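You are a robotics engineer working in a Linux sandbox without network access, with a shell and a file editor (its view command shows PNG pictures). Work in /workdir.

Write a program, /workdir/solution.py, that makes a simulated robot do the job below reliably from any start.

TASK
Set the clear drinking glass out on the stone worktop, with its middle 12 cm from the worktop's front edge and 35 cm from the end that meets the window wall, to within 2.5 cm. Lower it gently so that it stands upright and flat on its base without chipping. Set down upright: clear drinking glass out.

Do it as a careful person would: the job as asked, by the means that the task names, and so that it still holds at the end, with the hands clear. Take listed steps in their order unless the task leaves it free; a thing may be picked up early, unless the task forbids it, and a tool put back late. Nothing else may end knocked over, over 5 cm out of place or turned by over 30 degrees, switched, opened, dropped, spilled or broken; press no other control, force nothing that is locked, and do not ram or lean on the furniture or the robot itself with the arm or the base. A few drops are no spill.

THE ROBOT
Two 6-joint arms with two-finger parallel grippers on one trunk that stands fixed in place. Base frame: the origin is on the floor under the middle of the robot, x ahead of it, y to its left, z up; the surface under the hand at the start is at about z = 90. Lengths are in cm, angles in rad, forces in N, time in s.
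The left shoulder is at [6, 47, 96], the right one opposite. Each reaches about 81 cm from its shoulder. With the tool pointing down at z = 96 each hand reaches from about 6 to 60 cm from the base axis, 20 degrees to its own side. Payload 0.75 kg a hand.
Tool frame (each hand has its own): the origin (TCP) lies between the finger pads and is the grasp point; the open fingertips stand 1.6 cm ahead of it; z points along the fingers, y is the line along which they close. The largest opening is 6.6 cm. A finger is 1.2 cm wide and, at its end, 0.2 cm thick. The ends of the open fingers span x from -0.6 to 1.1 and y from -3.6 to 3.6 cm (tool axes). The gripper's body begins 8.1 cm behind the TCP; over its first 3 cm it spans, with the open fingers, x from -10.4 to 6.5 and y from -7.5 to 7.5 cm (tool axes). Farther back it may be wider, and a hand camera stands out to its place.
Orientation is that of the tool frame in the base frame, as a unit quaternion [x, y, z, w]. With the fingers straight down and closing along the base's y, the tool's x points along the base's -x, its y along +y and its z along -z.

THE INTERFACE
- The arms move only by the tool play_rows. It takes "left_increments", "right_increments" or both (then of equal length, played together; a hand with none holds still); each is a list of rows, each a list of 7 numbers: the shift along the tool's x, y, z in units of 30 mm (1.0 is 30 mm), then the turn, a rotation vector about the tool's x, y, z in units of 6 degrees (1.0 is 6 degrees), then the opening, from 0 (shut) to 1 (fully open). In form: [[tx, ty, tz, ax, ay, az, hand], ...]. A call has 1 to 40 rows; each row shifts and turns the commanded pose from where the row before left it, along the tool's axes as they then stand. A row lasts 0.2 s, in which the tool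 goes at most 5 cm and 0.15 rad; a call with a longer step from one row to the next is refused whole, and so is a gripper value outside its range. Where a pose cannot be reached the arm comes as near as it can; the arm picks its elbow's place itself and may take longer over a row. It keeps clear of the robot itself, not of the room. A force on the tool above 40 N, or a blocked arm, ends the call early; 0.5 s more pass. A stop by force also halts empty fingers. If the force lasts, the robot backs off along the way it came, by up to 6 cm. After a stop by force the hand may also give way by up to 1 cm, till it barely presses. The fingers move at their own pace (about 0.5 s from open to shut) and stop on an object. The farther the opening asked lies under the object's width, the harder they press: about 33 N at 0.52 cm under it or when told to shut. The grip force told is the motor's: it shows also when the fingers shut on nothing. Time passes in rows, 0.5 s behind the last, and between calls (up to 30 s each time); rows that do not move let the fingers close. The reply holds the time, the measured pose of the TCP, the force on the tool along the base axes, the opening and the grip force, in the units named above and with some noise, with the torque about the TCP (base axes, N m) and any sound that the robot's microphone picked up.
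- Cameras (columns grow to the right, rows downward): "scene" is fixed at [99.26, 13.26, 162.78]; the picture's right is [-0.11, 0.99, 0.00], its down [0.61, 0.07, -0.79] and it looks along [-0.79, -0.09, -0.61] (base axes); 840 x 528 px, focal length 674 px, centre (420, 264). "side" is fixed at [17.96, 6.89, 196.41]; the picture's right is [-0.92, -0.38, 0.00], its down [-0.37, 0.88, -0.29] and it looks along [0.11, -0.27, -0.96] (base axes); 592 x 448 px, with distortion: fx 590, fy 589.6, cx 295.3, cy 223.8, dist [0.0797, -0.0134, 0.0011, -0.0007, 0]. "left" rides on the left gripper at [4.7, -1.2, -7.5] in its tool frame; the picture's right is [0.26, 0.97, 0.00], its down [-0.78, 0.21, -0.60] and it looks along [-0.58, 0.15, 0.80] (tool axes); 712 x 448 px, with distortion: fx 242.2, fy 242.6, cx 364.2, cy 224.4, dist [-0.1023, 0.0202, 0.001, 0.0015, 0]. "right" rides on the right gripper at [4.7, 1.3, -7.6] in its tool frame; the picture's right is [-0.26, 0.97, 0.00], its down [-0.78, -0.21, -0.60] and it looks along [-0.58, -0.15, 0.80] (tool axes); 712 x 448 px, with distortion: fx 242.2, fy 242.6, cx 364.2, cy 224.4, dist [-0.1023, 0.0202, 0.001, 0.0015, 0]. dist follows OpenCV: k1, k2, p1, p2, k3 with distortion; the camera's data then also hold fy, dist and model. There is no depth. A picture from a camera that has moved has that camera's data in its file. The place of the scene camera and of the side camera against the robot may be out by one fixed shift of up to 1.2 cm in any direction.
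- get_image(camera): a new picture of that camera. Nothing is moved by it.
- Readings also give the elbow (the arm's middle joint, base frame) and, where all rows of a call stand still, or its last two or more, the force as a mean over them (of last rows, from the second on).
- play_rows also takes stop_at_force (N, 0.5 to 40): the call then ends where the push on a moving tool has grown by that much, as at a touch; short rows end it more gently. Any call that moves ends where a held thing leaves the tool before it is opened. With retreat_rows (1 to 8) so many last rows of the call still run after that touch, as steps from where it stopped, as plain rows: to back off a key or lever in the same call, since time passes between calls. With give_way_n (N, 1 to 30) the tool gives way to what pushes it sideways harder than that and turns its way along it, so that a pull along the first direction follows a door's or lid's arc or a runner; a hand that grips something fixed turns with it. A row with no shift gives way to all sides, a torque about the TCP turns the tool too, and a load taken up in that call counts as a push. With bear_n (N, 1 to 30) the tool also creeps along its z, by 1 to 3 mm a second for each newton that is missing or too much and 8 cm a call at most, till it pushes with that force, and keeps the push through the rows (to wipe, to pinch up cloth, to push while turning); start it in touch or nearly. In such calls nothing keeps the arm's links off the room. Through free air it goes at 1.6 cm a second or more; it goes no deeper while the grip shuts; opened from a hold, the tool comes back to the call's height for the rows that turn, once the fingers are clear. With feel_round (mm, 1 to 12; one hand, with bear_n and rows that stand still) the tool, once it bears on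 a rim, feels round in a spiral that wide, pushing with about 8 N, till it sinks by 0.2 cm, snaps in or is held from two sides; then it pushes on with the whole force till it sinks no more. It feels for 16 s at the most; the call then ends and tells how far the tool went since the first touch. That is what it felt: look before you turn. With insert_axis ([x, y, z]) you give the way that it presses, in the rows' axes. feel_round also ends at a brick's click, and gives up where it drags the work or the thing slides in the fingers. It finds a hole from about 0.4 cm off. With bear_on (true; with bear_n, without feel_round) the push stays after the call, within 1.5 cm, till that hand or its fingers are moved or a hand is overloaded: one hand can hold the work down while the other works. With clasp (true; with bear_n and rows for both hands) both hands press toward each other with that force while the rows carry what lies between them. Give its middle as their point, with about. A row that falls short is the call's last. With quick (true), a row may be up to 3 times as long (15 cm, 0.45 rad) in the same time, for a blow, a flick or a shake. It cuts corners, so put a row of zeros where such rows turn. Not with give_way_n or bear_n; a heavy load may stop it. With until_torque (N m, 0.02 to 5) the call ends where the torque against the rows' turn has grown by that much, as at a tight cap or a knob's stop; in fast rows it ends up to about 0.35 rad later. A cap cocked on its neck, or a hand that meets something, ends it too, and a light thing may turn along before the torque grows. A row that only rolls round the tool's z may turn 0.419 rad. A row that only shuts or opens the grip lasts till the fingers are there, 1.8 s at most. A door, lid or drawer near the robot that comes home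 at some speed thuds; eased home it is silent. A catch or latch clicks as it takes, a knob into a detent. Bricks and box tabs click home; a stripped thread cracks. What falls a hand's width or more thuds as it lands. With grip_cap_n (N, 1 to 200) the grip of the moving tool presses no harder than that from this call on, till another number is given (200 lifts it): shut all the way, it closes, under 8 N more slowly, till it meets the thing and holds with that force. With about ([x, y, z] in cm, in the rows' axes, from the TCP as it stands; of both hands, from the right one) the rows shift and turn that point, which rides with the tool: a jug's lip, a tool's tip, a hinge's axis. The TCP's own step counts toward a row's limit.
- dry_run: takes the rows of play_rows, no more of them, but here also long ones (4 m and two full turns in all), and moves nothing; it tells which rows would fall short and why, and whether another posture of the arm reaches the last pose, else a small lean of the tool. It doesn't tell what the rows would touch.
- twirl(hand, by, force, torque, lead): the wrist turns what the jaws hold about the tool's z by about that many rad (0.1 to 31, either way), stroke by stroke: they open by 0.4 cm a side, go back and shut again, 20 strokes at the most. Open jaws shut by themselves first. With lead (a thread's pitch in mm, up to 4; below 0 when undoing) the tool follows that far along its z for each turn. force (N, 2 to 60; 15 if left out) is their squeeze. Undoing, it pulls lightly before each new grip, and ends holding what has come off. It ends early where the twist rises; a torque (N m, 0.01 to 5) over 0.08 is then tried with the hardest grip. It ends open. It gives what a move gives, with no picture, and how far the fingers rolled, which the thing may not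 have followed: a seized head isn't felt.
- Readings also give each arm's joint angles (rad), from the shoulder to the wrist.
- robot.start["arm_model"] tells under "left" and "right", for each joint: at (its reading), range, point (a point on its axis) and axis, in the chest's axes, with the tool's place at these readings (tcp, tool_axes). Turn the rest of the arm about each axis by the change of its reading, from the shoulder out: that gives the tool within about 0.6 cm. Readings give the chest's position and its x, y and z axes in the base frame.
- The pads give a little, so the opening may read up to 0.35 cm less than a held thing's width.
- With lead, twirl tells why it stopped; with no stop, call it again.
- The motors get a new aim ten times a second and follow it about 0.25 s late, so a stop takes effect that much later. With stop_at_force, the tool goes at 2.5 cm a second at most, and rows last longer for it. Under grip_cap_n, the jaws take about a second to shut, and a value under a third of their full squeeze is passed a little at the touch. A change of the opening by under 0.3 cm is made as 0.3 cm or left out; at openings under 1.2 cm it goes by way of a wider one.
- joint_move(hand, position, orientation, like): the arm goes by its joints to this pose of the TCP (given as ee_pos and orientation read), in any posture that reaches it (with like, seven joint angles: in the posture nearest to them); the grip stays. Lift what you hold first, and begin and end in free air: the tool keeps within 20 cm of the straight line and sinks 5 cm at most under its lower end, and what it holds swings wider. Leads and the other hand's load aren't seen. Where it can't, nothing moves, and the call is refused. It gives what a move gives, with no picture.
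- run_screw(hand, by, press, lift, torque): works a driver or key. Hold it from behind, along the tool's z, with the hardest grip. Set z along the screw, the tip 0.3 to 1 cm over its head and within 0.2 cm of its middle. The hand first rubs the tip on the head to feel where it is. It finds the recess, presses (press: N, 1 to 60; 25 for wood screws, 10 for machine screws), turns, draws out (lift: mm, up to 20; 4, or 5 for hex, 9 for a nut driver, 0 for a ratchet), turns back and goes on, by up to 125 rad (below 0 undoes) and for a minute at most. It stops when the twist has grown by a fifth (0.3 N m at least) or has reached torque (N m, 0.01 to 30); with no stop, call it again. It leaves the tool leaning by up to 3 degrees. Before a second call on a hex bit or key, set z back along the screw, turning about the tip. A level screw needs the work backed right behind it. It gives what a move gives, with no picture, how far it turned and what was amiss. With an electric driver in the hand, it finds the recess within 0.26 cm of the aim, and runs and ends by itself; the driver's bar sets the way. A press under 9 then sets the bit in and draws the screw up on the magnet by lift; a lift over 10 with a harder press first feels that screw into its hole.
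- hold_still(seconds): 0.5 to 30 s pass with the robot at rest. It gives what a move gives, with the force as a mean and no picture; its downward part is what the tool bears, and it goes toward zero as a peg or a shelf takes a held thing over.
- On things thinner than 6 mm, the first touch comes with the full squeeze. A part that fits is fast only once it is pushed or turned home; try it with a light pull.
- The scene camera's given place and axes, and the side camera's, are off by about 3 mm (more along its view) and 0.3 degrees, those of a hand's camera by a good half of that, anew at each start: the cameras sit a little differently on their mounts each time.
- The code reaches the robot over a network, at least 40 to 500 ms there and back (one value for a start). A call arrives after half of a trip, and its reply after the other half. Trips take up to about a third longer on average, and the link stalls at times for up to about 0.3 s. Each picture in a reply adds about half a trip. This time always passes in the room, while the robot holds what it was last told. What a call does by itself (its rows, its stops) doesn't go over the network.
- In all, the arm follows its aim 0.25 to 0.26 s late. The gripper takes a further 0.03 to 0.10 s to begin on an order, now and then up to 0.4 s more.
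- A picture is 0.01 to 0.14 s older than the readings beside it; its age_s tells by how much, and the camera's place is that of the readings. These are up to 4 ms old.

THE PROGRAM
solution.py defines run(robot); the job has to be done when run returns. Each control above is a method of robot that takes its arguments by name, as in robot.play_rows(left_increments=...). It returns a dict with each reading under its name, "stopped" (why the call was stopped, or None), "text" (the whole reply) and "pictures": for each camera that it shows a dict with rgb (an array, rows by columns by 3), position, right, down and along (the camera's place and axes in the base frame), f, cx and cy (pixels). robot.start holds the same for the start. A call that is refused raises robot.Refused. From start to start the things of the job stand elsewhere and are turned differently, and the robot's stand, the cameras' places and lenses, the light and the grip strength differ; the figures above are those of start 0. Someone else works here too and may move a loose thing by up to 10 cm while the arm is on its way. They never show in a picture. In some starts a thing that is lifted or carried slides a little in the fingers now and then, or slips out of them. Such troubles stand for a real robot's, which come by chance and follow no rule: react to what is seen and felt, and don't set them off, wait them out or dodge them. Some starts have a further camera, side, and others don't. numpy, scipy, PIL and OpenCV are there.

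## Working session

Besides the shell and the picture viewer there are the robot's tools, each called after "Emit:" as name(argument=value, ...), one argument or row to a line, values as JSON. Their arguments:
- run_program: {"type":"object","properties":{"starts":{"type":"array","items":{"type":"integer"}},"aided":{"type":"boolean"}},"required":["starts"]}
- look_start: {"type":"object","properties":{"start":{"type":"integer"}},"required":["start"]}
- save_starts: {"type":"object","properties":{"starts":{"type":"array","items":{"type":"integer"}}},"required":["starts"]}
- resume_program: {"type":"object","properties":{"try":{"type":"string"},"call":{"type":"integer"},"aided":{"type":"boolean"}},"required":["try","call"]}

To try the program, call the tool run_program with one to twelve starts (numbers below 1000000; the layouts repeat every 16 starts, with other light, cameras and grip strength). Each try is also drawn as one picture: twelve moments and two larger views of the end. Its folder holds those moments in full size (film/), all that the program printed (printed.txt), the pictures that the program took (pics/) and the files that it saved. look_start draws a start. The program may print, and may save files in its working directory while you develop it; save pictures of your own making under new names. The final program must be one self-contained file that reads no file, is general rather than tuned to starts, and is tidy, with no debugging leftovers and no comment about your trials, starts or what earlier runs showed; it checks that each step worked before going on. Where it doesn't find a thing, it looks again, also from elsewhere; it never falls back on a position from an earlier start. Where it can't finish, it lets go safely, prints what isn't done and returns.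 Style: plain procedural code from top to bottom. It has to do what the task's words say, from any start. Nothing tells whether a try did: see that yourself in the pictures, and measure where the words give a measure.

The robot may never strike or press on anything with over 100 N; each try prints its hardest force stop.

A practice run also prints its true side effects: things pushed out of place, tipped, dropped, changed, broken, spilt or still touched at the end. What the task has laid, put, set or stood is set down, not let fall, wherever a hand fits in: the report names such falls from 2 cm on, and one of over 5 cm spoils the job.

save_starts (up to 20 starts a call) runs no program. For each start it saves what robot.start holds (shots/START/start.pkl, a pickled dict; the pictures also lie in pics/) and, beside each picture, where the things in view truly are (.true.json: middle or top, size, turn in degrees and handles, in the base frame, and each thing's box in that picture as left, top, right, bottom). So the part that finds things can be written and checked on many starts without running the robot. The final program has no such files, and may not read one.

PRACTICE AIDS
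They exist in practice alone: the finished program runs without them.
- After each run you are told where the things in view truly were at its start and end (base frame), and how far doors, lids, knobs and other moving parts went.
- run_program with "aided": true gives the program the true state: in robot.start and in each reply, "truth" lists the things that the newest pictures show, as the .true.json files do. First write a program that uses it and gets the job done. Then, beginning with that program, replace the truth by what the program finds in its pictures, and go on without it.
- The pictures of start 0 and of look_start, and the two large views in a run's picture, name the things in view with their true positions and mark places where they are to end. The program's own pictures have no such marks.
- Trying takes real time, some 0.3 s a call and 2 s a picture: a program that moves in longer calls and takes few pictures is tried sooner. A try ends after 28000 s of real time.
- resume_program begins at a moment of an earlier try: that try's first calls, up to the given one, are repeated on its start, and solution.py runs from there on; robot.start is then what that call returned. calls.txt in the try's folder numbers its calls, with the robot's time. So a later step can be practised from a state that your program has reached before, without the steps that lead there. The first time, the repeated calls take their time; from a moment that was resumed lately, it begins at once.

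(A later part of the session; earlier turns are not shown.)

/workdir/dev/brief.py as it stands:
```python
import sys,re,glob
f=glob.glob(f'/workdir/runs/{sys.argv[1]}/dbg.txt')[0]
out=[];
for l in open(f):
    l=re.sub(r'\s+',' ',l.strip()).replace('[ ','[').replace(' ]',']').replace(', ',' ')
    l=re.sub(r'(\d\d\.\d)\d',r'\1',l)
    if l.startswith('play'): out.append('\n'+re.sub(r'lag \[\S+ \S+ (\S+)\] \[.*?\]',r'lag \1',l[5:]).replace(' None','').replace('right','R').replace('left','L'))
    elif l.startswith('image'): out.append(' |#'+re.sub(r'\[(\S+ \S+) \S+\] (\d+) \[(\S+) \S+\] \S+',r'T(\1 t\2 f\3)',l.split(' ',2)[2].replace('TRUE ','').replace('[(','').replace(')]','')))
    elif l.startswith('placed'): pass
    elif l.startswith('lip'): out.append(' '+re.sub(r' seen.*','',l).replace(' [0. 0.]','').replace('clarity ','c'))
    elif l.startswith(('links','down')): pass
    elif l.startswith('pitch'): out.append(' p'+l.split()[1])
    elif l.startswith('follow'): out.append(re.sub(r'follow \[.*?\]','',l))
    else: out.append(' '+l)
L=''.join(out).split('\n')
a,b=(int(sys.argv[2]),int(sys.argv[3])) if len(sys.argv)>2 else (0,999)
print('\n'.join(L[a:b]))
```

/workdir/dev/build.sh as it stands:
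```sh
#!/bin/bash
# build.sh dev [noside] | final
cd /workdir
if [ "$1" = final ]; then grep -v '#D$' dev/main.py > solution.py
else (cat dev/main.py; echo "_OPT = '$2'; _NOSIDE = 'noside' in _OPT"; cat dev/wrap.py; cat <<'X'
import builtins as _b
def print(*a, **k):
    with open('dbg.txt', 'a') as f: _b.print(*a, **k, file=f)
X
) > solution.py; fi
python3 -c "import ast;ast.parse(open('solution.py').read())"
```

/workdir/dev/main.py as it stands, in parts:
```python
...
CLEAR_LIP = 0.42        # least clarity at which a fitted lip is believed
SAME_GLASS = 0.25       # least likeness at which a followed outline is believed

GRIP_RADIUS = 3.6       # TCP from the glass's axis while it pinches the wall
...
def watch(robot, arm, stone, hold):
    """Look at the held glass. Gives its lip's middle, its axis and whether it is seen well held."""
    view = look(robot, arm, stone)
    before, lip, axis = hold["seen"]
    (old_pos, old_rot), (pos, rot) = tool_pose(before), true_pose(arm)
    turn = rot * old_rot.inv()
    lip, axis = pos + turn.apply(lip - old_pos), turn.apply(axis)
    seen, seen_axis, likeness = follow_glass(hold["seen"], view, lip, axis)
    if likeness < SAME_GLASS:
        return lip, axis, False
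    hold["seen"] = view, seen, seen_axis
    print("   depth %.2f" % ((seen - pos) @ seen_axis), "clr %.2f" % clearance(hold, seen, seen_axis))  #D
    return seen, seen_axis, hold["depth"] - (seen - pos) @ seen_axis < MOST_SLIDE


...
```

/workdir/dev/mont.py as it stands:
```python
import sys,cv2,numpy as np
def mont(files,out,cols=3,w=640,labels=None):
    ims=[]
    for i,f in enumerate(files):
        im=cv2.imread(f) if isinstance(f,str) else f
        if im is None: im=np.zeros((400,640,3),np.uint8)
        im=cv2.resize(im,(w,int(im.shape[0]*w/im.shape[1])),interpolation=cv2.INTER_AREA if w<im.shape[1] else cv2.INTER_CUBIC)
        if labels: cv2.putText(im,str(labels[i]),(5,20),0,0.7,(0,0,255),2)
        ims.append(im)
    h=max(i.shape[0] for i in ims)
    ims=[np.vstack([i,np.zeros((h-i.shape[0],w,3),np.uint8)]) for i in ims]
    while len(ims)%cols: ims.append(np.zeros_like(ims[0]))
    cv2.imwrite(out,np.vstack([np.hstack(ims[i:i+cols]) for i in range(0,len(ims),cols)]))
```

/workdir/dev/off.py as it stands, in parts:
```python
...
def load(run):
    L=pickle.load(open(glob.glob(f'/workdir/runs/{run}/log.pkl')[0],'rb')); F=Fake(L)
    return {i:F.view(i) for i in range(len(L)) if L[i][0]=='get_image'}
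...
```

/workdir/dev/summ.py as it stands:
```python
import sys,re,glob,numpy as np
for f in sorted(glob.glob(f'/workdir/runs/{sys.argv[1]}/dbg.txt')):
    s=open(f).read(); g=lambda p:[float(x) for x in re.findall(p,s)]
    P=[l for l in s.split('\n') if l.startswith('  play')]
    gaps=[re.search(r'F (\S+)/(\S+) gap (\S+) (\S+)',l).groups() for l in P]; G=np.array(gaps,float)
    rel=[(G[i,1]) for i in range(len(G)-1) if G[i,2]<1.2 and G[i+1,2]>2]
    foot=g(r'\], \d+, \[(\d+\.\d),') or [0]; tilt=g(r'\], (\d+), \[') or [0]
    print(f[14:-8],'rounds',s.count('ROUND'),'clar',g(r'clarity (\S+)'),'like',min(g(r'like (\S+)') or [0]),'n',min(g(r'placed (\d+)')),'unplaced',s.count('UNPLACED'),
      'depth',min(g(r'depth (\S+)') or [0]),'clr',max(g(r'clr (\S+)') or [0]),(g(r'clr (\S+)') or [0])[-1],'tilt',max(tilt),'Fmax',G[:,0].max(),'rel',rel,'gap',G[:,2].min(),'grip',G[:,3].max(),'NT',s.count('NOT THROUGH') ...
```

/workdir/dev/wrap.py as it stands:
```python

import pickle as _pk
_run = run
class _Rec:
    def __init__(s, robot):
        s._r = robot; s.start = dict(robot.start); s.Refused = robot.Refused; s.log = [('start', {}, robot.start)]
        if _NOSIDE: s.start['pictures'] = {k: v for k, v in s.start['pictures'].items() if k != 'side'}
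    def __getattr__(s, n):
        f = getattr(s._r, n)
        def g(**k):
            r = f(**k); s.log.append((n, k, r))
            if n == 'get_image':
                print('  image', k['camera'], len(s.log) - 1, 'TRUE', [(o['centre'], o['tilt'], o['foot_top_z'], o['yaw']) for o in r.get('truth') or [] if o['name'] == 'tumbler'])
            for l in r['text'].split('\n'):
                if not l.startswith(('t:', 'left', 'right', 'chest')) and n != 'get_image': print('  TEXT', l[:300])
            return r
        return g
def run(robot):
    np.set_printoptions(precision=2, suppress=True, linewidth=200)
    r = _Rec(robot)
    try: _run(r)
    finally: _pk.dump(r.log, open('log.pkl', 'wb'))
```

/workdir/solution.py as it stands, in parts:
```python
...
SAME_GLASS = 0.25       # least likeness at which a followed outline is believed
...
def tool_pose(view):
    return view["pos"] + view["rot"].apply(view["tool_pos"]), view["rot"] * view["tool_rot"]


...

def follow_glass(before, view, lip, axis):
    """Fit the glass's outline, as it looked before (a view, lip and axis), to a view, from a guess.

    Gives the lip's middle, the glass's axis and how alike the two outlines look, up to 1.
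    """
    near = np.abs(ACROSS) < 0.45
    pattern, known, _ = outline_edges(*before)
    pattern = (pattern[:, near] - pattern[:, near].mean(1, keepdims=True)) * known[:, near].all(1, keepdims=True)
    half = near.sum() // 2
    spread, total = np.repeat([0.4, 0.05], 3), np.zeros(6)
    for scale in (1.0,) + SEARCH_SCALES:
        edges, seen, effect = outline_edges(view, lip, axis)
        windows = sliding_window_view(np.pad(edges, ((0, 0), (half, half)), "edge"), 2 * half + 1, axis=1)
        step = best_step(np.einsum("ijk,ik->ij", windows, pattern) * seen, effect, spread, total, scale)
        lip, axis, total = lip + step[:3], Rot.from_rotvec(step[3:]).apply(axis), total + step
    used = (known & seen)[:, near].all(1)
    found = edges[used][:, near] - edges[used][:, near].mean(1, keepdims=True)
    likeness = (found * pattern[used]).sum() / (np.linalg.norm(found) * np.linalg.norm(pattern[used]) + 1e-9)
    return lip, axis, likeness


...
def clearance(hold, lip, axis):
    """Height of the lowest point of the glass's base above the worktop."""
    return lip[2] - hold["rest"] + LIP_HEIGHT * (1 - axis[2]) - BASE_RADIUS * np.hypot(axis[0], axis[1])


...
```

Emit:
run_program(
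  starts=[121,120,1,12],
  aided=true,
)

```text
start 121: the program ran to its end; ended at 158 s after 110 calls; force stops 0; side effects: none; picture: runs/019_start121/film.png
truly, at the start (base frame, cm): tumbler middle [48.5, -2.1, 94.6], turned 165.0 degrees; front worktop top [43.5, 30.0, 90.0], turned -90.0 degrees; oven temperature dial middle [28.7, 51.5, 80.6], turned to 0.0 degrees (shut 0.0, open 260.0); front right knob middle [62.7, 56.5, 91.6], turned to 0.0 degrees (shut 0.0, open 160.0); small dark pancake middle [64.2, -32.8, 92.9]; back right knob middle [62.7, 64.5, 91.6], turned to 0.0 degrees (shut 0.0, open 160.0); butter pat middle [63.8, -16.0, 93.2]; butter dish middle [63.5, -14.5, 92.8], turned -90.0 degrees; butter pat middle [63.3, -13.1, 93.2]
truly, at the end (base frame, cm): tumbler middle [42.5, -34.9, 94.6], turned 124.0 degrees; front worktop top [43.5, 30.0, 90.0], turned -90.0 degrees; small dark pancake middle [64.2, -32.8, 92.9]; oven temperature dial middle [28.7, 51.5, 80.6], turned to 0.0 degrees (shut 0.0, open 260.0); front right knob middle [62.7, 56.5, 91.6], turned to 0.0 degrees (shut 0.0, open 160.0); strawberry middle [67.0, -53.7, 93.3], turned -157.0 degrees; strawberry middle [67.7, -50.6, 93.0], turned -86.0 degrees; strawberry middle [69.2, -48.5, 93.7], turned -30.0 degrees; strawberry middle [70.7, -51.9, 95.6], turned -73.0 degrees; cooling rack middle [70.0, -32.5, 90.8], turned -88.0 degrees; bowl of strawberries middle [70.0, -53.0, 93.4], turned -90.0 degrees; back right knob middle [62.7, 64.5, 91.6], turned to 0.0 degrees (shut 0.0, open 160.0); strawberry middle [70.3, -53.4, 92.3], turned 139.0 degrees; strawberry middle [71.2, -56.0, 95.4], turned 96.0 degrees; strawberry middle [70.0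, -56.4, 93.2], turned 153.0 degrees; butter pat middle [63.8, -16.0, 93.2]
truly, parts that move: oven temperature dial turns from 0 (shut) to 260 (open) degrees: 0 at the start, 0 to 0 on the way, 0 at the end; front right knob turns from 0 (shut) to 160 (open) degrees: 0 at the start, 0 to 0 on the way, 0 at the end; back right knob turns from 0 (shut) to 160 (open) degrees: 0 at the start, 0 to 0 on the way, 0 at the end; top kitchen unit drawer slides from 0 (shut) to 475 (open) mm: 0 at the start, 0 to 0 on the way, 0 at the end; second kitchen unit drawer slides from 0 (shut) to 475 (open) mm: 0 at the start, 0 to 0 on the way, 0 at the end

start 120: the program ran to its end; ended at 62 s after 46 calls; force stops 0; side effects: none; picture: runs/019_start120/film.png
truly, at the start (base frame, cm): tumbler middle [42.4, -2.8, 94.6], turned 34.0 degrees; front worktop top [38.5, 35.0, 90.0], turned -90.0 degrees; front right knob middle [57.7, 61.5, 91.6], turned to 0.0 degrees (shut 0.0, open 160.0); back right knob middle [57.7, 69.5, 91.6], turned to 0.0 degrees (shut 0.0, open 160.0); small dark pancake middle [59.2, -27.8, 92.9]; back left knob middle [57.7, 77.5, 91.6], turned to 0.0 degrees (shut 0.0, open 160.0); oven temperature dial middle [23.7, 56.5, 80.6], turned to 0.0 degrees (shut 0.0, open 260.0); strawberry middle [62.8, -45.6, 93.0], turned -86.0 degrees; strawberry middle [64.2, -43.5, 93.7], turned -30.0 degrees; cooling rack middle [65.0, -27.5, 90.8], turned -88.0 degrees; strawberry middle [62.0, -48.7, 93.3], turned -157.0 degrees; strawberry middle [65.7, -46.9, 95.6], turned -73.0 degrees; butter pat middle [58.8, -11.0, 93.2]; bowl of strawberries middle [65.0, -48.0, 93.4], turned -90.0 degrees; strawberry middle [65.3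, -48.4, 92.3], turned 139.0 degrees; strawberry middle [67.0, -44.9, 93.0], turned -78.0 degrees
truly, at the end (base frame, cm): tumbler middle [37.7, -30.4, 94.6], turned 11.0 degrees; front worktop top [38.5, 35.0, 90.0], turned -90.0 degrees; front right knob middle [57.7, 61.5, 91.6], turned to 0.0 degrees (shut 0.0, open 160.0); back right knob middle [57.7, 69.5, 91.6], turned to 0.0 degrees (shut 0.0, open 160.0); back left knob middle [57.7, 77.5, 91.6], turned to 0.0 degrees (shut 0.0, open 160.0); oven temperature dial middle [23.7, 56.5, 80.6], turned to 0.0 degrees (shut 0.0, open 260.0); front left knob middle [57.7, 85.5, 91.6], turned to 0.0 degrees (shut 0.0, open 160.0); strawberry middle [62.0, -48.7, 93.3], turned -157.0 degrees; small dark pancake middle [59.2, -27.8, 92.9]; golden pancake middle [74.9, 60.9, 96.0]; strawberry middle [62.8, -45.6, 93.0], turned -86.0 degrees; strawberry middle [64.2, -43.5, 93.7], turned -30.0 degrees; strawberry middle [65.7, -46.9, 95.6], turned -73.0 degrees; bowl of strawberries middle [65.0, -48.0, 93.4], turned -90.0 degrees; strawberry middle [66.2, -51.0, 95.4], turned 96.0 degrees; strawberry middle [65.3, -48.4, 92.3], turned 139.0 degrees
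truly, parts that move: front right knob turns from 0 (shut) to 160 (open) degrees: 0 at the start, 0 to 0 on the way, 0 at the end; back right knob turns from 0 (shut) to 160 (open) degrees: 0 at the start, 0 to 0 on the way, 0 at the end; back left knob turns from 0 (shut) to 160 (open) degrees: 0 at the start, 0 to 0 on the way, 0 at the end; oven temperature dial turns from 0 (shut) to 260 (open) degrees: 0 at the start, 0 to 0 on the way, 0 at the end; front left knob turns from 0 (shut) to 160 (open) degrees: 0 at the start, 0 to 0 on the way, 0 at the end; oven mode dial turns from 0 (shut) to 270 (open) degrees: 0 at the start, 0 to 0 on the way, 0 at the end; top kitchen unit drawer slides from 0 (shut) to 475 (open) mm: 0 at the start, 0 to 0 on the way, 0 at the end

start 1: the program ran to its end; ended at 61 s after 42 calls; force stops 0; side effects: none; picture: runs/019_start1/film.png
truly, at the start (base frame, cm): tumbler middle [49.0, -12.8, 94.6], turned -89.0 degrees; front worktop top [43.5, 35.0, 90.0], turned -90.0 degrees; front right knob middle [62.7, 61.5, 91.6], turned to 0.0 degrees (shut 0.0, open 160.0); strawberry middle [67.0, -48.7, 93.3], turned -157.0 degrees; oven temperature dial middle [28.7, 56.5, 80.6], turned to 0.0 degrees (shut 0.0, open 260.0); small dark pancake middle [64.2, -27.8, 92.9]; strawberry middle [67.8, -45.5, 93.0], turned -86.0 degrees; strawberry middle [69.2, -43.4, 93.7], turned -30.0 degrees; strawberry middle [70.7, -46.9, 95.6], turned -73.0 degrees; bowl of strawberries middle [70.0, -48.0, 93.4], turned -90.0 degrees; strawberry middle [71.2, -51.0, 95.4], turned 96.0 degrees; strawberry middle [70.3, -48.4, 92.3], turned 139.0 degrees; strawberry middle [70.0, -51.4, 93.2], turned 153.0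 degrees; back right knob middle [62.7, 69.5, 91.6], turned to 0.0 degrees (shut 0.0, open 160.0); strawberry middle [72.0, -44.9, 93.0], turned -78.0 degrees; cooling rack middle [70.0, -27.5, 90.8], turned -88.0 degrees
truly, at the end (base frame, cm): tumbler middle [42.7, -30.1, 94.6], turned -99.0 degrees; front worktop top [43.5, 35.0, 90.0], turned -90.0 degrees; front right knob middle [62.7, 61.5, 91.6], turned to 0.0 degrees (shut 0.0, open 160.0); oven temperature dial middle [28.7, 56.5, 80.6], turned to 0.0 degrees (shut 0.0, open 260.0); back right knob middle [62.7, 69.5, 91.6], turned to 0.0 degrees (shut 0.0, open 160.0); strawberry middle [67.0, -48.7, 93.3], turned -157.0 degrees; small dark pancake middle [64.2, -27.8, 92.9]; strawberry middle [67.8, -45.5, 93.0], turned -86.0 degrees; strawberry middle [69.2, -43.4, 93.7], turned -30.0 degrees; strawberry middle [70.7, -46.9, 95.6], turned -73.0 degrees; bowl of strawberries middle [70.0, -48.0, 93.4], turned -90.0 degrees; strawberry middle [71.2, -51.0, 95.4], turned 96.0 degrees; strawberry middle [70.0, -51.4, 93.2], turned 153.0 degrees; strawberry middle [70.3, -48.4, 92.3], turned 139.0 degrees; back left knob middle [62.7, 77.5, 91.6], turned to 0.0 degrees (shut 0.0, open 160.0); strawberry middle [72.0, -44.9, 93.0], turned -78.0 degrees
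truly, parts that move: front right knob turns from 0 (shut) to 160 (open) degrees: 0 at the start, 0 to 0 on the way, 0 at the end; oven temperature dial turns from 0 (shut) to 260 (open) degrees: 0 at the start, 0 to 0 on the way, 0 at the end; back right knob turns from 0 (shut) to 160 (open) degrees: 0 at the start, 0 to 0 on the way, 0 at the end; back left knob turns from 0 (shut) to 160 (open) degrees: 0 at the start, 0 to 0 on the way, 0 at the end; top kitchen unit drawer slides from 0 (shut) to 475 (open) mm: 0 at the start, 0 to 0 on the way, 0 at the end

start 12: the program ran to its end; ended at 74 s after 57 calls; force stops 0; side effects: none; picture: runs/019_start12/film.png
truly, at the start (base frame, cm): tumbler middle [38.2, -2.5, 94.6], turned 37.0 degrees; front worktop top [38.5, 30.0, 90.0], turned -90.0 degrees; front right knob middle [57.7, 56.5, 91.6], turned to 0.0 degrees (shut 0.0, open 160.0); small dark pancake middle [59.2, -32.8, 92.9]; back right knob middle [57.7, 64.5, 91.6], turned to 0.0 degrees (shut 0.0, open 160.0); oven temperature dial middle [23.7, 51.5, 80.6], turned to 0.0 degrees (shut 0.0, open 260.0); cooling rack middle [65.0, -32.5, 90.8], turned -88.0 degrees; butter pat middle [58.8, -16.0, 93.2]; strawberry middle [62.7, -50.6, 93.0], turned -86.0 degrees; back left knob middle [57.7, 72.5, 91.6], turned to 0.0 degrees (shut 0.0, open 160.0); strawberry middle [62.0, -53.7, 93.3], turned -157.0 degrees; strawberry middle [64.2, -48.5, 93.7], turned -30.0 degrees; butter dish middle [58.5, -14.5, 92.8], turned -90.0 degrees; butter pat middle [58.3, -13.1, 93.2]; strawberry middle [65.7, -51.9, 95.6], turned -73.0 degrees; bowl of strawberries middle [65.0, -53.0, 93.4], turned -90.0 degrees
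truly, at the end (base frame, cm): tumbler middle [37.7, -35.4, 94.6], turned 0.0 degrees; front worktop top [38.5, 30.0, 90.0], turned -90.0 degrees; front right knob middle [57.7, 56.5, 91.6], turned to 0.0 degrees (shut 0.0, open 160.0); back right knob middle [57.7, 64.5, 91.6], turned to 0.0 degrees (shut 0.0, open 160.0); oven temperature dial middle [23.7, 51.5, 80.6], turned to 0.0 degrees (shut 0.0, open 260.0); small dark pancake middle [59.2, -32.8, 92.9]; back left knob middle [57.7, 72.5, 91.6], turned to 0.0 degrees (shut 0.0, open 160.0); strawberry middle [62.0, -53.7, 93.3], turned -157.0 degrees; strawberry middle [62.7, -50.6, 93.0], turned -86.0 degrees; strawberry middle [64.2, -48.5, 93.7], turned -30.0 degrees; strawberry middle [65.7, -51.9, 95.6], turned -73.0 degrees; golden pancake middle [74.9, 55.9, 96.0]; bowl of strawberries middle [65.0, -53.0, 93.4], turned -90.0 degrees; cooling rack middle [65.0, -32.5, 90.8], turned -88.0 degrees; strawberry middle [66.2, -56.0, 95.4], turned 96.0 degrees; strawberry middle [65.3, -53.4, 92.3], turned 139.0 degrees
truly, parts that move: front right knob turns from 0 (shut) to 160 (open) degrees: 0 at the start, 0 to 0 on the way, 0 at the end; back right knob turns from 0 (shut) to 160 (open) degrees: 0 at the start, 0 to 0 on the way, 0 at the end; oven temperature dial turns from 0 (shut) to 260 (open) degrees: 0 at the start, 0 to 0 on the way, 0 at the end; back left knob turns from 0 (shut) to 160 (open) degrees: 0 at the start, 0 to 0 on the way, 0 at the end; top kitchen unit drawer slides from 0 (shut) to 475 (open) mm: 0 at the start, 0 to 0 on the way, 0 at the end; front left knob turns from 0 (shut) to 160 (open) degrees: 0 at the start, 0 to 0 on the way, 0 at the end
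```

```bash
cd /workdir && dev/build.sh final && cd dev && python3 summ.py '019_*'; for s in 121 120 1 12; do echo == $s; python3 brief.py 019_start$s | grep -E 'depth' | sed -E 's/like \S+ //g; s/gap \S+ \S+ //; s/(clr \S+).*/\1/' | cut -c1-150; done
```

```text
019_start1 rounds 1 clar [0.71, 0.72, 0.8, 0.81] like 0.29 n 91.0 unplaced 0 depth 1.84 clr 1.78 0.29 tilt 6.0 Fmax 25.0 rel [np.float64(19.0)] gap 0.34 grip 24.4 NT 0 edge ['0.53', '0.54'] Done , 0.2 cm
019_start12 rounds 2 clar [0.26, 0.83, 0.75, 0.18, 0.32, 0.81, 0.78, 0.76, 0.61] like 0.58 n 70.0 unplaced 0 depth 2.04 clr 1.84 -0.01 tilt 4.0 Fmax 27.0 rel [np.float64(11.0)] gap 0.27 grip 33.8 NT 0 edge ['0.51', '0.5'] Done , 0.2 cm
019_start120 rounds 1 clar [0.31, 0.74, 0.77, 0.78, 0.63] like 0.61 n 76.0 unplaced 0 depth 2.3 clr 1.64 -0.01 tilt 3.0 Fmax 32.0 rel [np.float64(9.0)] gap 0.45 grip 33.5 NT 0 edge ['0.55', '0.55'] Done , 0.4 cm
019_start121 rounds 4 clar [0.76, 0.86, 0.03, 0.81, 0.9, 0.72, 0.77, 0.81, 0.82, 0.82, 0.79, 0.77, 0.65] like 0.39 n 65.0 unplaced 0 depth -0.22 clr 1.98 0.03 tilt 4.0 Fmax 31.0 rel [np.float64(16.0), np.float64(12.0), np.float64(9.0)] gap 0.26 grip 33.5 NT 0 edge ['0.51', '0.52'] Done , 0.2 cm
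== 121
L 47.2 [47.8 0.25 99.5] lag -3.89 F 12/-12 |#31 T(50.3 2.8 t4 f91.9) [-4.2 -0.2] depth 1.69 clr 1.95
L 51.4 [37.1 -2.14 100.4] lag -1.96 F 26/5 |#33 T(40.5 -0.5 t0 f90.0) [-3.6 1.6] depth 0.10 clr 1.22
L 55.6 [36.6 -1.92 100.6] lag -0.06 F 21/-3 |#36 T(39.7 -0.5 t1 f89.9) [-0.9 1.3] depth -0.22 clr 1.12
L 58.1 [36.4 -2.05 100.4] lag 0.36 F 20/-1 |#38 T(39.6 -0.5 t0 f90.0) [0.2 0.9] depth -0.11 clr 1.05
L 61.0 [36.5 -2.18 100.4] lag 1.18 F 17/16 |#40 T(39.6 -0.7 t0 f90.0) [-0. 0.8] depth -0.13 clr 1.05
R 89.1 [36.4 1.55 99.0] lag -2.68 F 28/2 |#58 T(39.6 -0.2 t3 f91.8) [-3. -1.6] depth 2.25 clr 1.98
R 93.0 [37.6 -9.54 98.8] lag -1.75 F 20/-1 |#60 T(40.0 -11.9 t2 f90.5) [2.1 -0.2] depth 1.35 clr 0.65
R 96.6 [37.5 -9.51 98.4] lag -1.28 F 18/2 |#63 T(40.1 -11.9 t2 f90.2) [1.7 -0.7] depth 1.35 clr 0.33
R 99.6 [37.5 -9.57 98.1] lag -0.81 F 19/5 |#65 T(40.1 -11.9 t2 f90.0) [1.3 -1.] depth 1.36 clr 0.01
R 102.6 [37.4 -9.47 97.9] lag -0.18 F 15/9 |#67 T(40.1 -11.8 t0 f90.0) [0.1 -0.5] depth 1.37 clr 0.01
R 104.7 [37.4 -9.46 97.9] lag -0.01 F 18/12 |#69 T(40.1 -11.8 t0 f90.0) [-0.2 -0.4] depth 1.39 clr 0.02
R 125.7 [37.4 -9.22 99.1] lag -1.86 F 19/-0 |#86 T(40.0 -11.5 t3 f91.4) [-0.3 -3.2] depth 1.94 clr 1.46
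R 129.8 [39.1 -20.2 99.0] lag -1.26 F 18/0 |#88 T(41.0 -23.0 t1 f91.6) [-0.2 -0.4] depth 1.95 clr 1.67
R 133.7 [41.3 -31.6 99.0] lag -0.97 F 17/1 |#90 T(42.4 -34.8 t0 f91.6) [0. 0.2] depth 1.97 clr 1.66
R 136.6 [41.2 -31.4 98.5] lag -0.61 F 13/2 |#93 T(42.4 -34.8 t1 f91.1) [-0.2 -0.4] depth 1.97 clr 1.21
R 138.9 [41.1 -31.5 98.0] lag -0.39 F 5/-0 |#95 T(42.3 -34.9 t1 f90.7) [-0.5 -0.3] depth 1.97 clr 0.77
R 141.8 [41.2 -31.5 97.7] lag 0.02 F 6/4 |#97 T(42.4 -35.0 t1 f90.3) [-0.9 -0.4] depth 1.97 clr 0.37
R 144.2 [41.1 -31.6 97.4] lag 0.09 F 6/3 |#99 T(42.3 -35.0 t1 f90.0) [-1. -0.4] depth 1.97 clr 0.08
R 146.3 [41.2 -31.6 97.3] lag 0.24 F 9/8 |#101 T(42.4 -35.0 t1 f90.0) [-1.3 -0.5] depth 1.97 clr 0.03
R 148.4 [41.2 -31.5 97.3] lag 0.4 F 10/9 |#103 T(42.4 -35.0 t1 f90.0) [-1.3 -0.1] depth 1.98 clr 0.03
== 120
R 29.4 [40. -0.68 98.3] lag -2.93 F 14/-6 |#22 T(42.4 -2.7 t3 f91.1) [0.2 -3.6] depth 2.33 clr 1.18
R 32.9 [38.4 -9.55 98.7] lag -1.89 F 24/-0 |#24 T(40.7 -11.8 t1 f91.6) [-0.3 -1.] depth 2.33 clr 1.62
R 36.4 [37.3 -18.3 98.6] lag -1.25 F 19/0 |#26 T(39.1 -21.0 t0 f91.6) [0.1 0.1] depth 2.33 clr 1.62
R 39.9 [36.4 -27.4 98.6] lag -0.83 F 16/-0 |#28 T(37.7 -30.4 t0 f91.6) [-0.2 -0.3] depth 2.30 clr 1.64
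R 43.3 [36.5 -27.5 98.0] lag -0.6 F 13/1 |#31 T(37.7 -30.4 t1 f91.0) [-0.6 -0.6] depth 2.31 clr 1.02
R 45.3 [36.5 -27.6 98.] lag -0.12 F 5/1 |#33 T(37.6 -30.5 t1 f91.0) [-0.6 -0.5] depth 2.32 clr 1.00
R 48.3 [36.4 -27.6 97.5] lag 0.19 F 5/4 |#35 T(37.6 -30.5 t1 f90.5) [-0.9 -0.7] depth 2.32 clr 0.49
R 50.8 [36.5 -27.6 97.0] lag 0.28 F 5/5 |#37 T(37.7 -30.5 t1 f90.0) [-1. -0.8] depth 2.33 clr 0.07
R 52.7 [36.5 -27.6 96.9] lag 0.4 F 9/9 |#39 T(37.7 -30.5 t1 f90.0) [-1.1 -0.8] depth 2.33 clr -0.01
== 1
R 28.6 [46.9 -9.88 98.0] lag -2.57 F 10/-10 |#20 T(49.2 -12.7 t3 f89.9) [-3.6 -1.7] depth 2.21 clr 0.90
R 32.3 [43.9 -18.2 98.8] lag -1.62 F 20/0 |#22 T(45.9 -21.3 t5 f90.5) [-0.7 -0.5] depth 2.20 clr 1.78
R 36.0 [41.1 -27.0 98.6] lag -1.12 F 17/0 |#24 T(42.5 -30.3 t6 f90.3) [-0.1 -0.3] depth 2.16 clr 1.61
R 39.5 [41.1 -27.1 98.2] lag -0.62 F 14/3 |#27 T(42.5 -30.3 t5 f89.9) [-0.6 -0.5] depth 2.16 clr 1.13
R 41.8 [41.0 -27.1 98.1] lag -0.14 F 14/6 |#29 T(42.5 -30.3 t4 f89.9) [-1. -0.1] depth 2.15 clr 1.05
R 44.7 [41.0 -27.0 97.9] lag 0.39 F 12/10 |#31 T(42.6 -30.2 t2 f90.0) [-3.1 1.1] depth 2.16 clr 0.77
R 47.8 [41.0 -27.0 97.6] lag 0.95 F 17/17 |#33 T(42.7 -30.2 t0 f90.0) [-3.2 0.3] depth 1.84 clr 0.26
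R 50.1 [41.0 -27.0 97.6] lag 1.21 F 19/19 |#35 T(42.7 -30.2 t0 f90.0) [-3.7 0.5] depth 1.88 clr 0.29
== 12
R 41.8 [30.4 -7.11 98.7] lag -2.05 F 12/-8 |#33 T(33.4 -9.1 t3 f91.4) [-0.5 -2.8] depth 2.10 clr 1.43
R 45.2 [32.1 -15.1 99.0] lag -1.28 F 18/-0 |#35 T(34.8 -17.7 t1 f91.8) [-0.4 -1.6] depth 2.18 clr 1.84
R 48.5 [34.1 -23.5 98.8] lag -0.84 F 17/-0 |#37 T(36.3 -26.5 t1 f91.6) [-0.3 0.1] depth 2.16 clr 1.73
R 51.9 [36.4 -31.7 98.8] lag -0.6 F 14/-1 |#39 T(38.0 -35.0 t4 f91.3) [-3.2 -2.3] depth 2.04 clr 1.36
R 55.3 [36.0 -32.1 98.5] lag -0.02 F 15/-7 |#42 T(37.5 -35.4 t1 f91.2) [-1.3 -0.8] depth 2.05 clr 1.22
R 57.5 [36.0 -32.1 97.8] lag 0.04 F 11/-6 |#44 T(37.5 -35.4 t0 f90.6) [-0.2 0.1] depth 2.06 clr 0.66
R 60.1 [36.2 -32.1 97.5] lag 0.36 F 4/4 |#46 T(37.6 -35.4 t0 f90.3) [-0.3 0.] depth 2.06 clr 0.32
R 62.1 [36.2 -32.0 97.2] lag 0.34 F 5/5 |#48 T(37.7 -35.4 t0 f90.0) [-0.3 0.] depth 2.06 clr -0.01
R 64.2 [36.2 -32.0 97.1] lag 0.51 F 11/11 |#50 T(37.7 -35.4 t0 f90.0) [-0.4 0.2] depth 2.08 clr -0.01
```

```bash
cd /workdir/dev && ls; cat wrap.py; nproc; ls ../runs/*/log.pkl | wc -l
```

```text
brief.py
build.sh
exp.py
final_v1.py
fz.py
lag.py
lib.py
m1.png
m2.png
m3.png
main.py
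main_v1.py
mkset.py
mont.py
off.py
show.py
showpics.py
summ.py
t1.py
t10.py
t2.py
t3.py
t4.py
t5.py
t6.py
t7.py
t8.py
t9.py
texts.py
vis.py
wrap.py

import pickle as _pk
_run = run
class _Rec:
    def __init__(s, robot):
        s._r = robot; s.start = dict(robot.start); s.Refused = robot.Refused; s.log = [('start', {}, robot.start)]
        if _NOSIDE: s.start['pictures'] = {k: v for k, v in s.start['pictures'].items() if k != 'side'}
    def __getattr__(s, n):
        f = getattr(s._r, n)
        def g(**k):
            r = f(**k); s.log.append((n, k, r))
            if n == 'get_image':
                print('  image', k['camera'], len(s.log) - 1, 'TRUE', [(o['centre'], o['tilt'], o['foot_top_z'], o['yaw']) for o in r.get('truth') or [] if o['name'] == 'tumbler'])
            for l in r['text'].split('\n'):
                if not l.startswith(('t:', 'left', 'right', 'chest')) and n != 'get_image': print('  TEXT', l[:300])
            return r
        return g
def run(robot):
    np.set_printoptions(precision=2, suppress=True, linewidth=200)
    r = _Rec(robot)
    try: _run(r)
    finally: _pk.dump(r.log, open('log.pkl', 'wb'))
2
46
```

```bash
cd /workdir/dev && cat t9.py t10.py | head -90; ls -d ../runs/*/log.pkl | cut -d/ -f3 | tr '\n' ' '; python3 - <<'E'
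import pickle
L=pickle.load(open('/workdir/runs/019_start1/log.pkl','rb'))
print([o for o in L[20][2]['truth'] if o['name']=='tumbler'])
E
df -h /workdir | tail -1; free -g | head -2
```

```text
from t7 import *
from mont import mont
R=np.load('/tmp/R8.npy'); j=5; ims=[];lab=[]
k=R[:,0,0,6]>.6
for w,rows in((1,R[np.argsort(-R[:,j,1,5])[:6]]),(0,R[k][np.argsort(R[k][:,j,0,5])[:6]])):
    for r in rows:
        v=D[int(r[j,w,7])]; p=r[j,w,:3]+np.r_[v['truth']['centre'][:2],99.2]
        P=grid((p[0]-6,p[0]+6,p[1]-6,p[1]+6),p[2],0.05)[:240,:240]; im=cv2.remap(v['rgb'][...,::-1],project(v,P).astype(np.float32),None,cv2.INTER_CUBIC).copy()
        for a in np.arange(0,6.28,.5): cv2.circle(im,(int(120+77.4*np.cos(a)),int(120+77.4*np.sin(a))),1,(0,255,0),-1)
        ims.append(im); lab.append('%.2f'%r[j,w,5]); print(v['id'],p,tool_pose(v)[0])
mont(ims,'m1.png',cols=6,w=240,labels=lab)
from off import *
from multiprocessing import Pool
cv2.setNumThreads(1)
D=[v for f in sorted(glob.glob('/tmp/ds_*.pkl')) for v in pickle.load(open(f,'rb')) if v['on_hand']]
def one(i):
    v=D[i]; t=np.r_[v['truth']['centre'][:2],99.2]; tp=fp=0; fl=t
    vis=sample(v,outline(v,t,UP)[0][0][None])[1].mean()
    for c in glass_candidates([v]):
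        l,cl=fit_lip(v,c)
        if np.linalg.norm(l-t)<.9: tp=cl
        elif cl>fp: fp,fl=cl,l
    return vis,tp,fp,fl[0],fl[1],tool_pose(v)[0][2]
R=np.array(Pool(2).map(one,range(len(D))))
k=np.where(R[:,0]>.6)[0]
for i in k[np.argsort(R[k,1])[:5]]: print('T',D[i]['id'],R[i])
for i in np.argsort(-R[:,2])[:5]: print('F',D[i]['id'],R[i])
print('low hover',np.sort(R[(R[:,5]<104.5),1])[:12])
004_start0 005_start26 005_start3 005_start5 006_start9 007_start9 008_start26 008_start9 009_start0 009_start10 009_start5 009_start7 010_start13 010_start14 010_start21 011_start1 011_start15 011_start17 011_start2 011_start21 011_start8 012_start4 013_start11 013_start12 013_start15 013_start17 013_start19 013_start25 013_start36 013_start6 014_start12 014_start28 014_start29 014_start37 014_start41 014_start45 017_start120 017_start121 017_start125 018_start121 018_start21 018_start41 019_start1 019_start12 019_start120 019_start121 [{'name': 'tumbler', 'centre': [49.2, -12.7, 94.8], 'size': [8.0, 7.8, 9.2], 'yaw': -86.0, 'tilt': 3, 'foot_top_z': [89.9, 99.7]}]
/dev/vda        252G  5.3G   76G   7% /
               total        used        free      shared  buff/cache   available
Mem:               3           0           3           0           0           3
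```

```bash
cd /workdir/dev && cat > mkhold.py <<'E'
import sys,glob,pickle,os,re,numpy as np,cv2
from multiprocessing import Pool
cv2.setNumThreads(1)
class End(Exception): pass
class Rep:
    class Refused(Exception): pass
    def __init__(s,L): s.L=L; s.i=0; s.start=L[0][2]; s.last=None
    def __getattr__(s,n):
        def g(**k):
            s.i+=1
            if s.i>=len(s.L) or s.L[s.i][0]!=n: raise End()
            s.last=s.L[s.i][2]; return s.last
        return g
def one(d):
    name=os.path.basename(d); out=f'/tmp/hold_{name}.pkl'
    if os.path.exists(out): return name,'cached'
    L=pickle.load(open(d+'/log.pkl','rb')); G={}
    exec(open(d+'/solution.py').read(),G); G['print']=lambda *a,**k:None
    if 'follow_glass' not in G: return name,'old'
    r=Rep(L)
    if G['_NOSIDE']: r.start=dict(r.start,pictures={k:v for k,v in r.start['pictures'].items() if k!='side'})
    holds=[]; fg=G['follow_glass']; last=[None]
    sl=lambda v:{k:x for k,x in v.items() if k!='grey'}
    def hook(before,view,lip,axis):
        if before[0] is not last[0] and before[2] is G['UP'] and (not holds or holds[-1]['id0']!=id(before[0])): holds.append(dict(name=name,id0=id(before[0]),keep=None,first=(sl(before[0]),before[1],before[2]),views=[]))
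        t=[o for o in r.last.get('truth') or [] if o['name']=='tumbler']
        holds[-1]['views'].append(dict(sl(view),truth=t[0] if t else None,idx=r.i)); last[0]=view
        return fg(before,view,lip,axis)
    G['follow_glass']=hook
    try: G['_run'](r); e='ok'
    except End: e='diverged at %d'%r.i
    except Exception as x: e=repr(x)
    pickle.dump(holds,open(out,'wb'))
    return name,e,[len(h['views']) for h in holds]
ds=[os.path.dirname(f) for f in sorted(glob.glob('/workdir/runs/*/log.pkl')) if int(f.split('/')[3][:3])>=9]
for x in Pool(2).imap(one,ds): print(x,flush=True)
E
OMP_NUM_THREADS=1 timeout 570 python3 mkhold.py 2>&1 | tr '\n' ' '
```

```text
('009_start0', 'ok', [9]) ('009_start10', 'ok', [10]) ('009_start5', 'ok', [11]) ('009_start7', 'ok', [10]) ('010_start13', 'ok', [11, 9]) ('010_start14', 'ok', [12, 11]) ('010_start21', 'ok', [22, 9, 11]) ('011_start1', 'ok', [10]) ('011_start15', 'ok', [9]) ('011_start17', 'ok', [9]) ('011_start2', 'ok', [9]) ('011_start21', 'ok', [9, 8]) ('011_start8', 'ok', [11]) ('012_start4', 'ok', [1, 1, 9]) ('013_start11', 'ok', [10]) ('013_start12', 'ok', [11]) ('013_start15', 'ok', [8]) ('013_start17', 'ok', [9]) ('013_start19', 'ok', [9]) ('013_start25', 'ok', [10]) ('013_start36', 'ok', [10]) ('013_start6', 'ok', [12]) ('014_start12', 'ok', [11]) ('014_start28', 'ok', [10]) ('014_start29', 'ok', [9]) ('014_start37', 'ok', [10]) ('014_start41', 'ok', [6, 9]) ('014_start45', 'ok', [11]) ('017_start120', 'ok', [8, 9]) ('017_start121', 'ok', [8, 10]) ('017_start125', 'ok', [10]) ('018_start121', 'ok', [9, 8]) ('018_start21', 'ok', [10]) ('018_start41', 'ok', [10]) ('019_start1', 'ok', [9]) ('019_start12', 'ok', [10]) ('019_start120', 'ok', [10]) ('019_start121', 'ok', [6, 7, 10]) 
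```

```bash
cd /workdir/dev && cat > t11.py <<'E'
import sys,glob,pickle,numpy as np,cv2,time
from multiprocessing import Pool
cv2.setNumThreads(1)
exec(open('/workdir/solution.py').read())
def full(v): return dict(v,grey=np.log(np.asarray(v['rgb'],np.float32).mean(2)+15))
def one(f):
    out=[]
    for hi,h in enumerate(pickle.load(open(f,'rb'))):
        v0,lip,axis=h['first']; seen=(full(v0),lip,axis); hold={'rest':lip[2]}
        for v in h['views']:
            view=full(v); before,lip,axis=seen
            (op,orr),(p,r)=tool_pose(before),tool_pose(view); turn=r*orr.inv()
            lip,axis=p+turn.apply(lip-op),turn.apply(axis)
            res=[follow_glass(seen,view,lip,axis)]
            if res[0][2]<0.8: res+=[follow_glass(seen,view,lip-s*axis,axis) for s in (1.,2.,3.)]
            t=v['truth']
            rows=[(l,clearance(hold,a,b)-(t['foot_top_z'][0]-90),np.degrees(np.arccos(min(b[2],1)))-t['tilt'],(lip-a)@axis) for a,b,l in res] if t else []
            out.append((h['name'],v['idx'],rows))
            a,b,l=max(res,key=lambda x:x[2])
            if l>=SAME_GLASS: seen=(view,a,b)
    return out
R=sum(Pool(2).map(one,sorted(glob.glob('/tmp/hold_*.pkl')),1),[])
pickle.dump(R,open('/tmp/R11.pkl','wb'))
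E
OMP_NUM_THREADS=1 timeout 575 python3 t11.py; cat > t12.py <<'E'
import pickle,numpy as np,sys
R=[r for r in pickle.load(open(sys.argv[1],'rb')) if r[2]]
e0=np.array([r[2][0][1] for r in R]); eb=np.array([max(r[2])[1] for r in R])
print(len(R),'err>0.5: first guess',(abs(e0)>.5).sum(),'best',(abs(eb)>.5).sum())
for n,i,rows in R:
    b=max(rows)
    if abs(rows[0][1])>.45 or abs(b[1])>.45: print(n,i,' | '.join('%.2f e%.1f t%.0f s%.1f'%r for r in rows))
E
python3 t12.py /tmp/R11.pkl
```

```text
480 err>0.5: first guess 3 best 0
010_start21 87 0.26 e2.4 t1 s-0.3 | 0.51 e0.1 t0 s2.0 | 0.51 e0.1 t0 s2.0 | 0.51 e0.1 t0 s2.0
019_start1 20 0.29 e1.0 t1 s0.3 | 0.61 e0.1 t-0 s1.3 | 0.61 e0.1 t-0 s1.3 | 0.61 e0.1 t0 s1.3
019_start121 33 0.47 e3.1 t6 s-0.5 | 0.44 e0.7 t3 s2.1 | 0.49 e-0.0 t1 s3.0 | 0.48 e0.1 t1 s2.8
```

```bash
cd /workdir && python3 - <<'E'
p='dev/main.py'; s=open(p).read()
old="""    seen, seen_axis, likeness = follow_glass(hold["seen"], view, lip, axis)
"""
new="""    fits = [follow_glass(hold["seen"], view, lip, axis)]
    if fits[0][2] < SURE_GLASS:
        fits += [follow_glass(hold["seen"], view, lip - slide * axis, axis) for slide in (1.0, 2.0, 3.0)]
    seen, seen_axis, likeness = max(fits, key=lambda fit: fit[2])
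"""
assert old in s
s=s.replace(old,new)
old="""SAME_GLASS = 0.25       # least likeness at which a followed outline is believed
"""
new=old+"""SURE_GLASS = 0.6        # under this likeness the glass is also sought lower in the fingers
"""
assert old in s
s=s.replace(old,new)
open(p,'w').write(s)
E
dev/build.sh dev
```

```text
(no output)
```

Emit:
run_program(
  starts=[121,120,1],
  aided=true,
)

```text
start 121: the program ran to its end; ended at 71 s after 46 calls; force stops 0; side effects: none; picture: runs/020_start121/film.png
truly, at the start (base frame, cm): tumbler middle [48.5, -2.1, 94.6], turned 165.0 degrees; front worktop top [43.5, 30.0, 90.0], turned -90.0 degrees; oven temperature dial middle [28.7, 51.5, 80.6], turned to 0.0 degrees (shut 0.0, open 260.0); front right knob middle [62.7, 56.5, 91.6], turned to 0.0 degrees (shut 0.0, open 160.0); small dark pancake middle [64.2, -32.8, 92.9]; back right knob middle [62.7, 64.5, 91.6], turned to 0.0 degrees (shut 0.0, open 160.0); butter pat middle [63.8, -16.0, 93.2]; butter dish middle [63.5, -14.5, 92.8], turned -90.0 degrees; butter pat middle [63.3, -13.1, 93.2]
truly, at the end (base frame, cm): tumbler middle [42.3, -35.0, 94.6], turned 146.0 degrees; front worktop top [43.5, 30.0, 90.0], turned -90.0 degrees; oven temperature dial middle [28.7, 51.5, 80.6], turned to 0.0 degrees (shut 0.0, open 260.0); small dark pancake middle [64.2, -32.8, 92.9]; strawberry middle [67.0, -53.7, 93.3], turned -157.0 degrees; strawberry middle [67.7, -50.6, 93.0], turned -86.0 degrees; strawberry middle [69.2, -48.5, 93.7], turned -30.0 degrees; front right knob middle [62.7, 56.5, 91.6], turned to 0.0 degrees (shut 0.0, open 160.0); strawberry middle [70.7, -51.9, 95.6], turned -73.0 degrees; cooling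 rack middle [70.0, -32.5, 90.8], turned -88.0 degrees; bowl of strawberries middle [70.0, -53.0, 93.4], turned -90.0 degrees; strawberry middle [70.3, -53.4, 92.3], turned 139.0 degrees; strawberry middle [71.2, -56.0, 95.4], turned 96.0 degrees; butter pat middle [63.8, -16.0, 93.2]; strawberry middle [70.0, -56.4, 93.2], turned 153.0 degrees; strawberry middle [72.0, -49.9, 93.0], turned -78.0 degrees
truly, parts that move: oven temperature dial turns from 0 (shut) to 260 (open) degrees: 0 at the start, 0 to 0 on the way, 0 at the end; front right knob turns from 0 (shut) to 160 (open) degrees: 0 at the start, 0 to 0 on the way, 0 at the end; back right knob turns from 0 (shut) to 160 (open) degrees: 0 at the start, 0 to 0 on the way, 0 at the end; top kitchen unit drawer slides from 0 (shut) to 475 (open) mm: 0 at the start, 0 to 0 on the way, 0 at the end; second kitchen unit drawer slides from 0 (shut) to 475 (open) mm: 0 at the start, 0 to 0 on the way, 0 at the end

start 120: the program ran to its end; ended at 74 s after 56 calls; force stops 0; side effects: none; picture: runs/020_start120/film.png
truly, at the start (base frame, cm): tumbler middle [42.4, -2.8, 94.6], turned 34.0 degrees; front worktop top [38.5, 35.0, 90.0], turned -90.0 degrees; front right knob middle [57.7, 61.5, 91.6], turned to 0.0 degrees (shut 0.0, open 160.0); back right knob middle [57.7, 69.5, 91.6], turned to 0.0 degrees (shut 0.0, open 160.0); small dark pancake middle [59.2, -27.8, 92.9]; back left knob middle [57.7, 77.5, 91.6], turned to 0.0 degrees (shut 0.0, open 160.0); oven temperature dial middle [23.7, 56.5, 80.6], turned to 0.0 degrees (shut 0.0, open 260.0); strawberry middle [62.8, -45.6, 93.0], turned -86.0 degrees; strawberry middle [64.2, -43.5, 93.7], turned -30.0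 degrees; cooling rack middle [65.0, -27.5, 90.8], turned -88.0 degrees; strawberry middle [62.0, -48.7, 93.3], turned -157.0 degrees; strawberry middle [65.7, -46.9, 95.6], turned -73.0 degrees; butter pat middle [58.8, -11.0, 93.2]; bowl of strawberries middle [65.0, -48.0, 93.4], turned -90.0 degrees; strawberry middle [65.3, -48.4, 92.3], turned 139.0 degrees; strawberry middle [67.0, -44.9, 93.0], turned -78.0 degrees
truly, at the end (base frame, cm): tumbler middle [37.7, -30.4, 94.6], turned 4.0 degrees; front worktop top [38.5, 35.0, 90.0], turned -90.0 degrees; front right knob middle [57.7, 61.5, 91.6], turned to 0.0 degrees (shut 0.0, open 160.0); back right knob middle [57.7, 69.5, 91.6], turned to 0.0 degrees (shut 0.0, open 160.0); back left knob middle [57.7, 77.5, 91.6], turned to 0.0 degrees (shut 0.0, open 160.0); oven temperature dial middle [23.7, 56.5, 80.6], turned to 0.0 degrees (shut 0.0, open 260.0); front left knob middle [57.7, 85.5, 91.6], turned to 0.0 degrees (shut 0.0, open 160.0); strawberry middle [62.0, -48.7, 93.3], turned -157.0 degrees; small dark pancake middle [59.2, -27.8, 92.9]; golden pancake middle [74.9, 60.9, 96.0]; strawberry middle [62.8, -45.6, 93.0], turned -86.0 degrees; strawberry middle [64.2, -43.5, 93.7], turned -30.0 degrees; strawberry middle [65.7, -46.9, 95.6], turned -73.0 degrees; bowl of strawberries middle [65.0, -48.0, 93.4], turned -90.0 degrees; strawberry middle [66.2, -51.0, 95.4], turned 96.0 degrees; strawberry middle [65.3, -48.4, 92.3], turned 139.0 degrees
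truly, parts that move: front right knob turns from 0 (shut) to 160 (open) degrees: 0 at the start, 0 to 0 on the way, 0 at the end; back right knob turns from 0 (shut) to 160 (open) degrees: 0 at the start, 0 to 0 on the way, 0 at the end; back left knob turns from 0 (shut) to 160 (open) degrees: 0 at the start, 0 to 0 on the way, 0 at the end; oven temperature dial turns from 0 (shut) to 260 (open) degrees: 0 at the start, 0 to 0 on the way, 0 at the end; front left knob turns from 0 (shut) to 160 (open) degrees: 0 at the start, 0 to 0 on the way, 0 at the end; oven mode dial turns from 0 (shut) to 270 (open) degrees: 0 at the start, 0 to 0 on the way, 0 at the end; top kitchen unit drawer slides from 0 (shut) to 475 (open) mm: 0 at the start, 0 to 0 on the way, 0 at the end

start 1: the program ran to its end; ended at 106 s after 78 calls; force stops 0; side effects: none; picture: runs/020_start1/film.png
truly, at the start (base frame, cm): tumbler middle [49.0, -12.8, 94.6], turned -89.0 degrees; front worktop top [43.5, 35.0, 90.0], turned -90.0 degrees; front right knob middle [62.7, 61.5, 91.6], turned to 0.0 degrees (shut 0.0, open 160.0); strawberry middle [67.0, -48.7, 93.3], turned -157.0 degrees; oven temperature dial middle [28.7, 56.5, 80.6], turned to 0.0 degrees (shut 0.0, open 260.0); small dark pancake middle [64.2, -27.8, 92.9]; strawberry middle [67.8, -45.5, 93.0], turned -86.0 degrees; strawberry middle [69.2, -43.4, 93.7], turned -30.0 degrees; strawberry middle [70.7, -46.9, 95.6], turned -73.0 degrees; bowl of strawberries middle [70.0, -48.0, 93.4], turned -90.0 degrees; strawberry middle [71.2, -51.0, 95.4], turned 96.0 degrees; strawberry middle [70.3, -48.4, 92.3], turned 139.0 degrees; strawberry middle [70.0, -51.4, 93.2], turned 153.0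 degrees; back right knob middle [62.7, 69.5, 91.6], turned to 0.0 degrees (shut 0.0, open 160.0); strawberry middle [72.0, -44.9, 93.0], turned -78.0 degrees; cooling rack middle [70.0, -27.5, 90.8], turned -88.0 degrees
truly, at the end (base frame, cm): tumbler middle [42.4, -30.5, 94.6], turned -90.0 degrees; front worktop top [43.5, 35.0, 90.0], turned -90.0 degrees; front right knob middle [62.7, 61.5, 91.6], turned to 0.0 degrees (shut 0.0, open 160.0); oven temperature dial middle [28.7, 56.5, 80.6], turned to 0.0 degrees (shut 0.0, open 260.0); back right knob middle [62.7, 69.5, 91.6], turned to 0.0 degrees (shut 0.0, open 160.0); strawberry middle [67.0, -48.7, 93.3], turned -157.0 degrees; small dark pancake middle [64.2, -27.8, 92.9]; strawberry middle [67.8, -45.5, 93.0], turned -86.0 degrees; strawberry middle [69.2, -43.4, 93.7], turned -30.0 degrees; strawberry middle [70.7, -46.9, 95.6], turned -73.0 degrees; bowl of strawberries middle [70.0, -48.0, 93.4], turned -90.0 degrees; strawberry middle [71.2, -51.0, 95.4], turned 96.0 degrees; strawberry middle [70.0, -51.4, 93.2], turned 153.0 degrees; strawberry middle [70.3, -48.4, 92.3], turned 139.0 degrees; strawberry middle [72.0, -44.9, 93.0], turned -78.0 degrees; back left knob middle [62.7, 77.5, 91.6], turned to 0.0 degrees (shut 0.0, open 160.0)
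truly, parts that move: front right knob turns from 0 (shut) to 160 (open) degrees: 0 at the start, 0 to 0 on the way, 0 at the end; oven temperature dial turns from 0 (shut) to 260 (open) degrees: 0 at the start, 0 to 0 on the way, 0 at the end; back right knob turns from 0 (shut) to 160 (open) degrees: 0 at the start, 0 to 0 on the way, 0 at the end; back left knob turns from 0 (shut) to 160 (open) degrees: 0 at the start, 0 to 0 on the way, 0 at the end; top kitchen unit drawer slides from 0 (shut) to 475 (open) mm: 0 at the start, 0 to 0 on the way, 0 at the end
```

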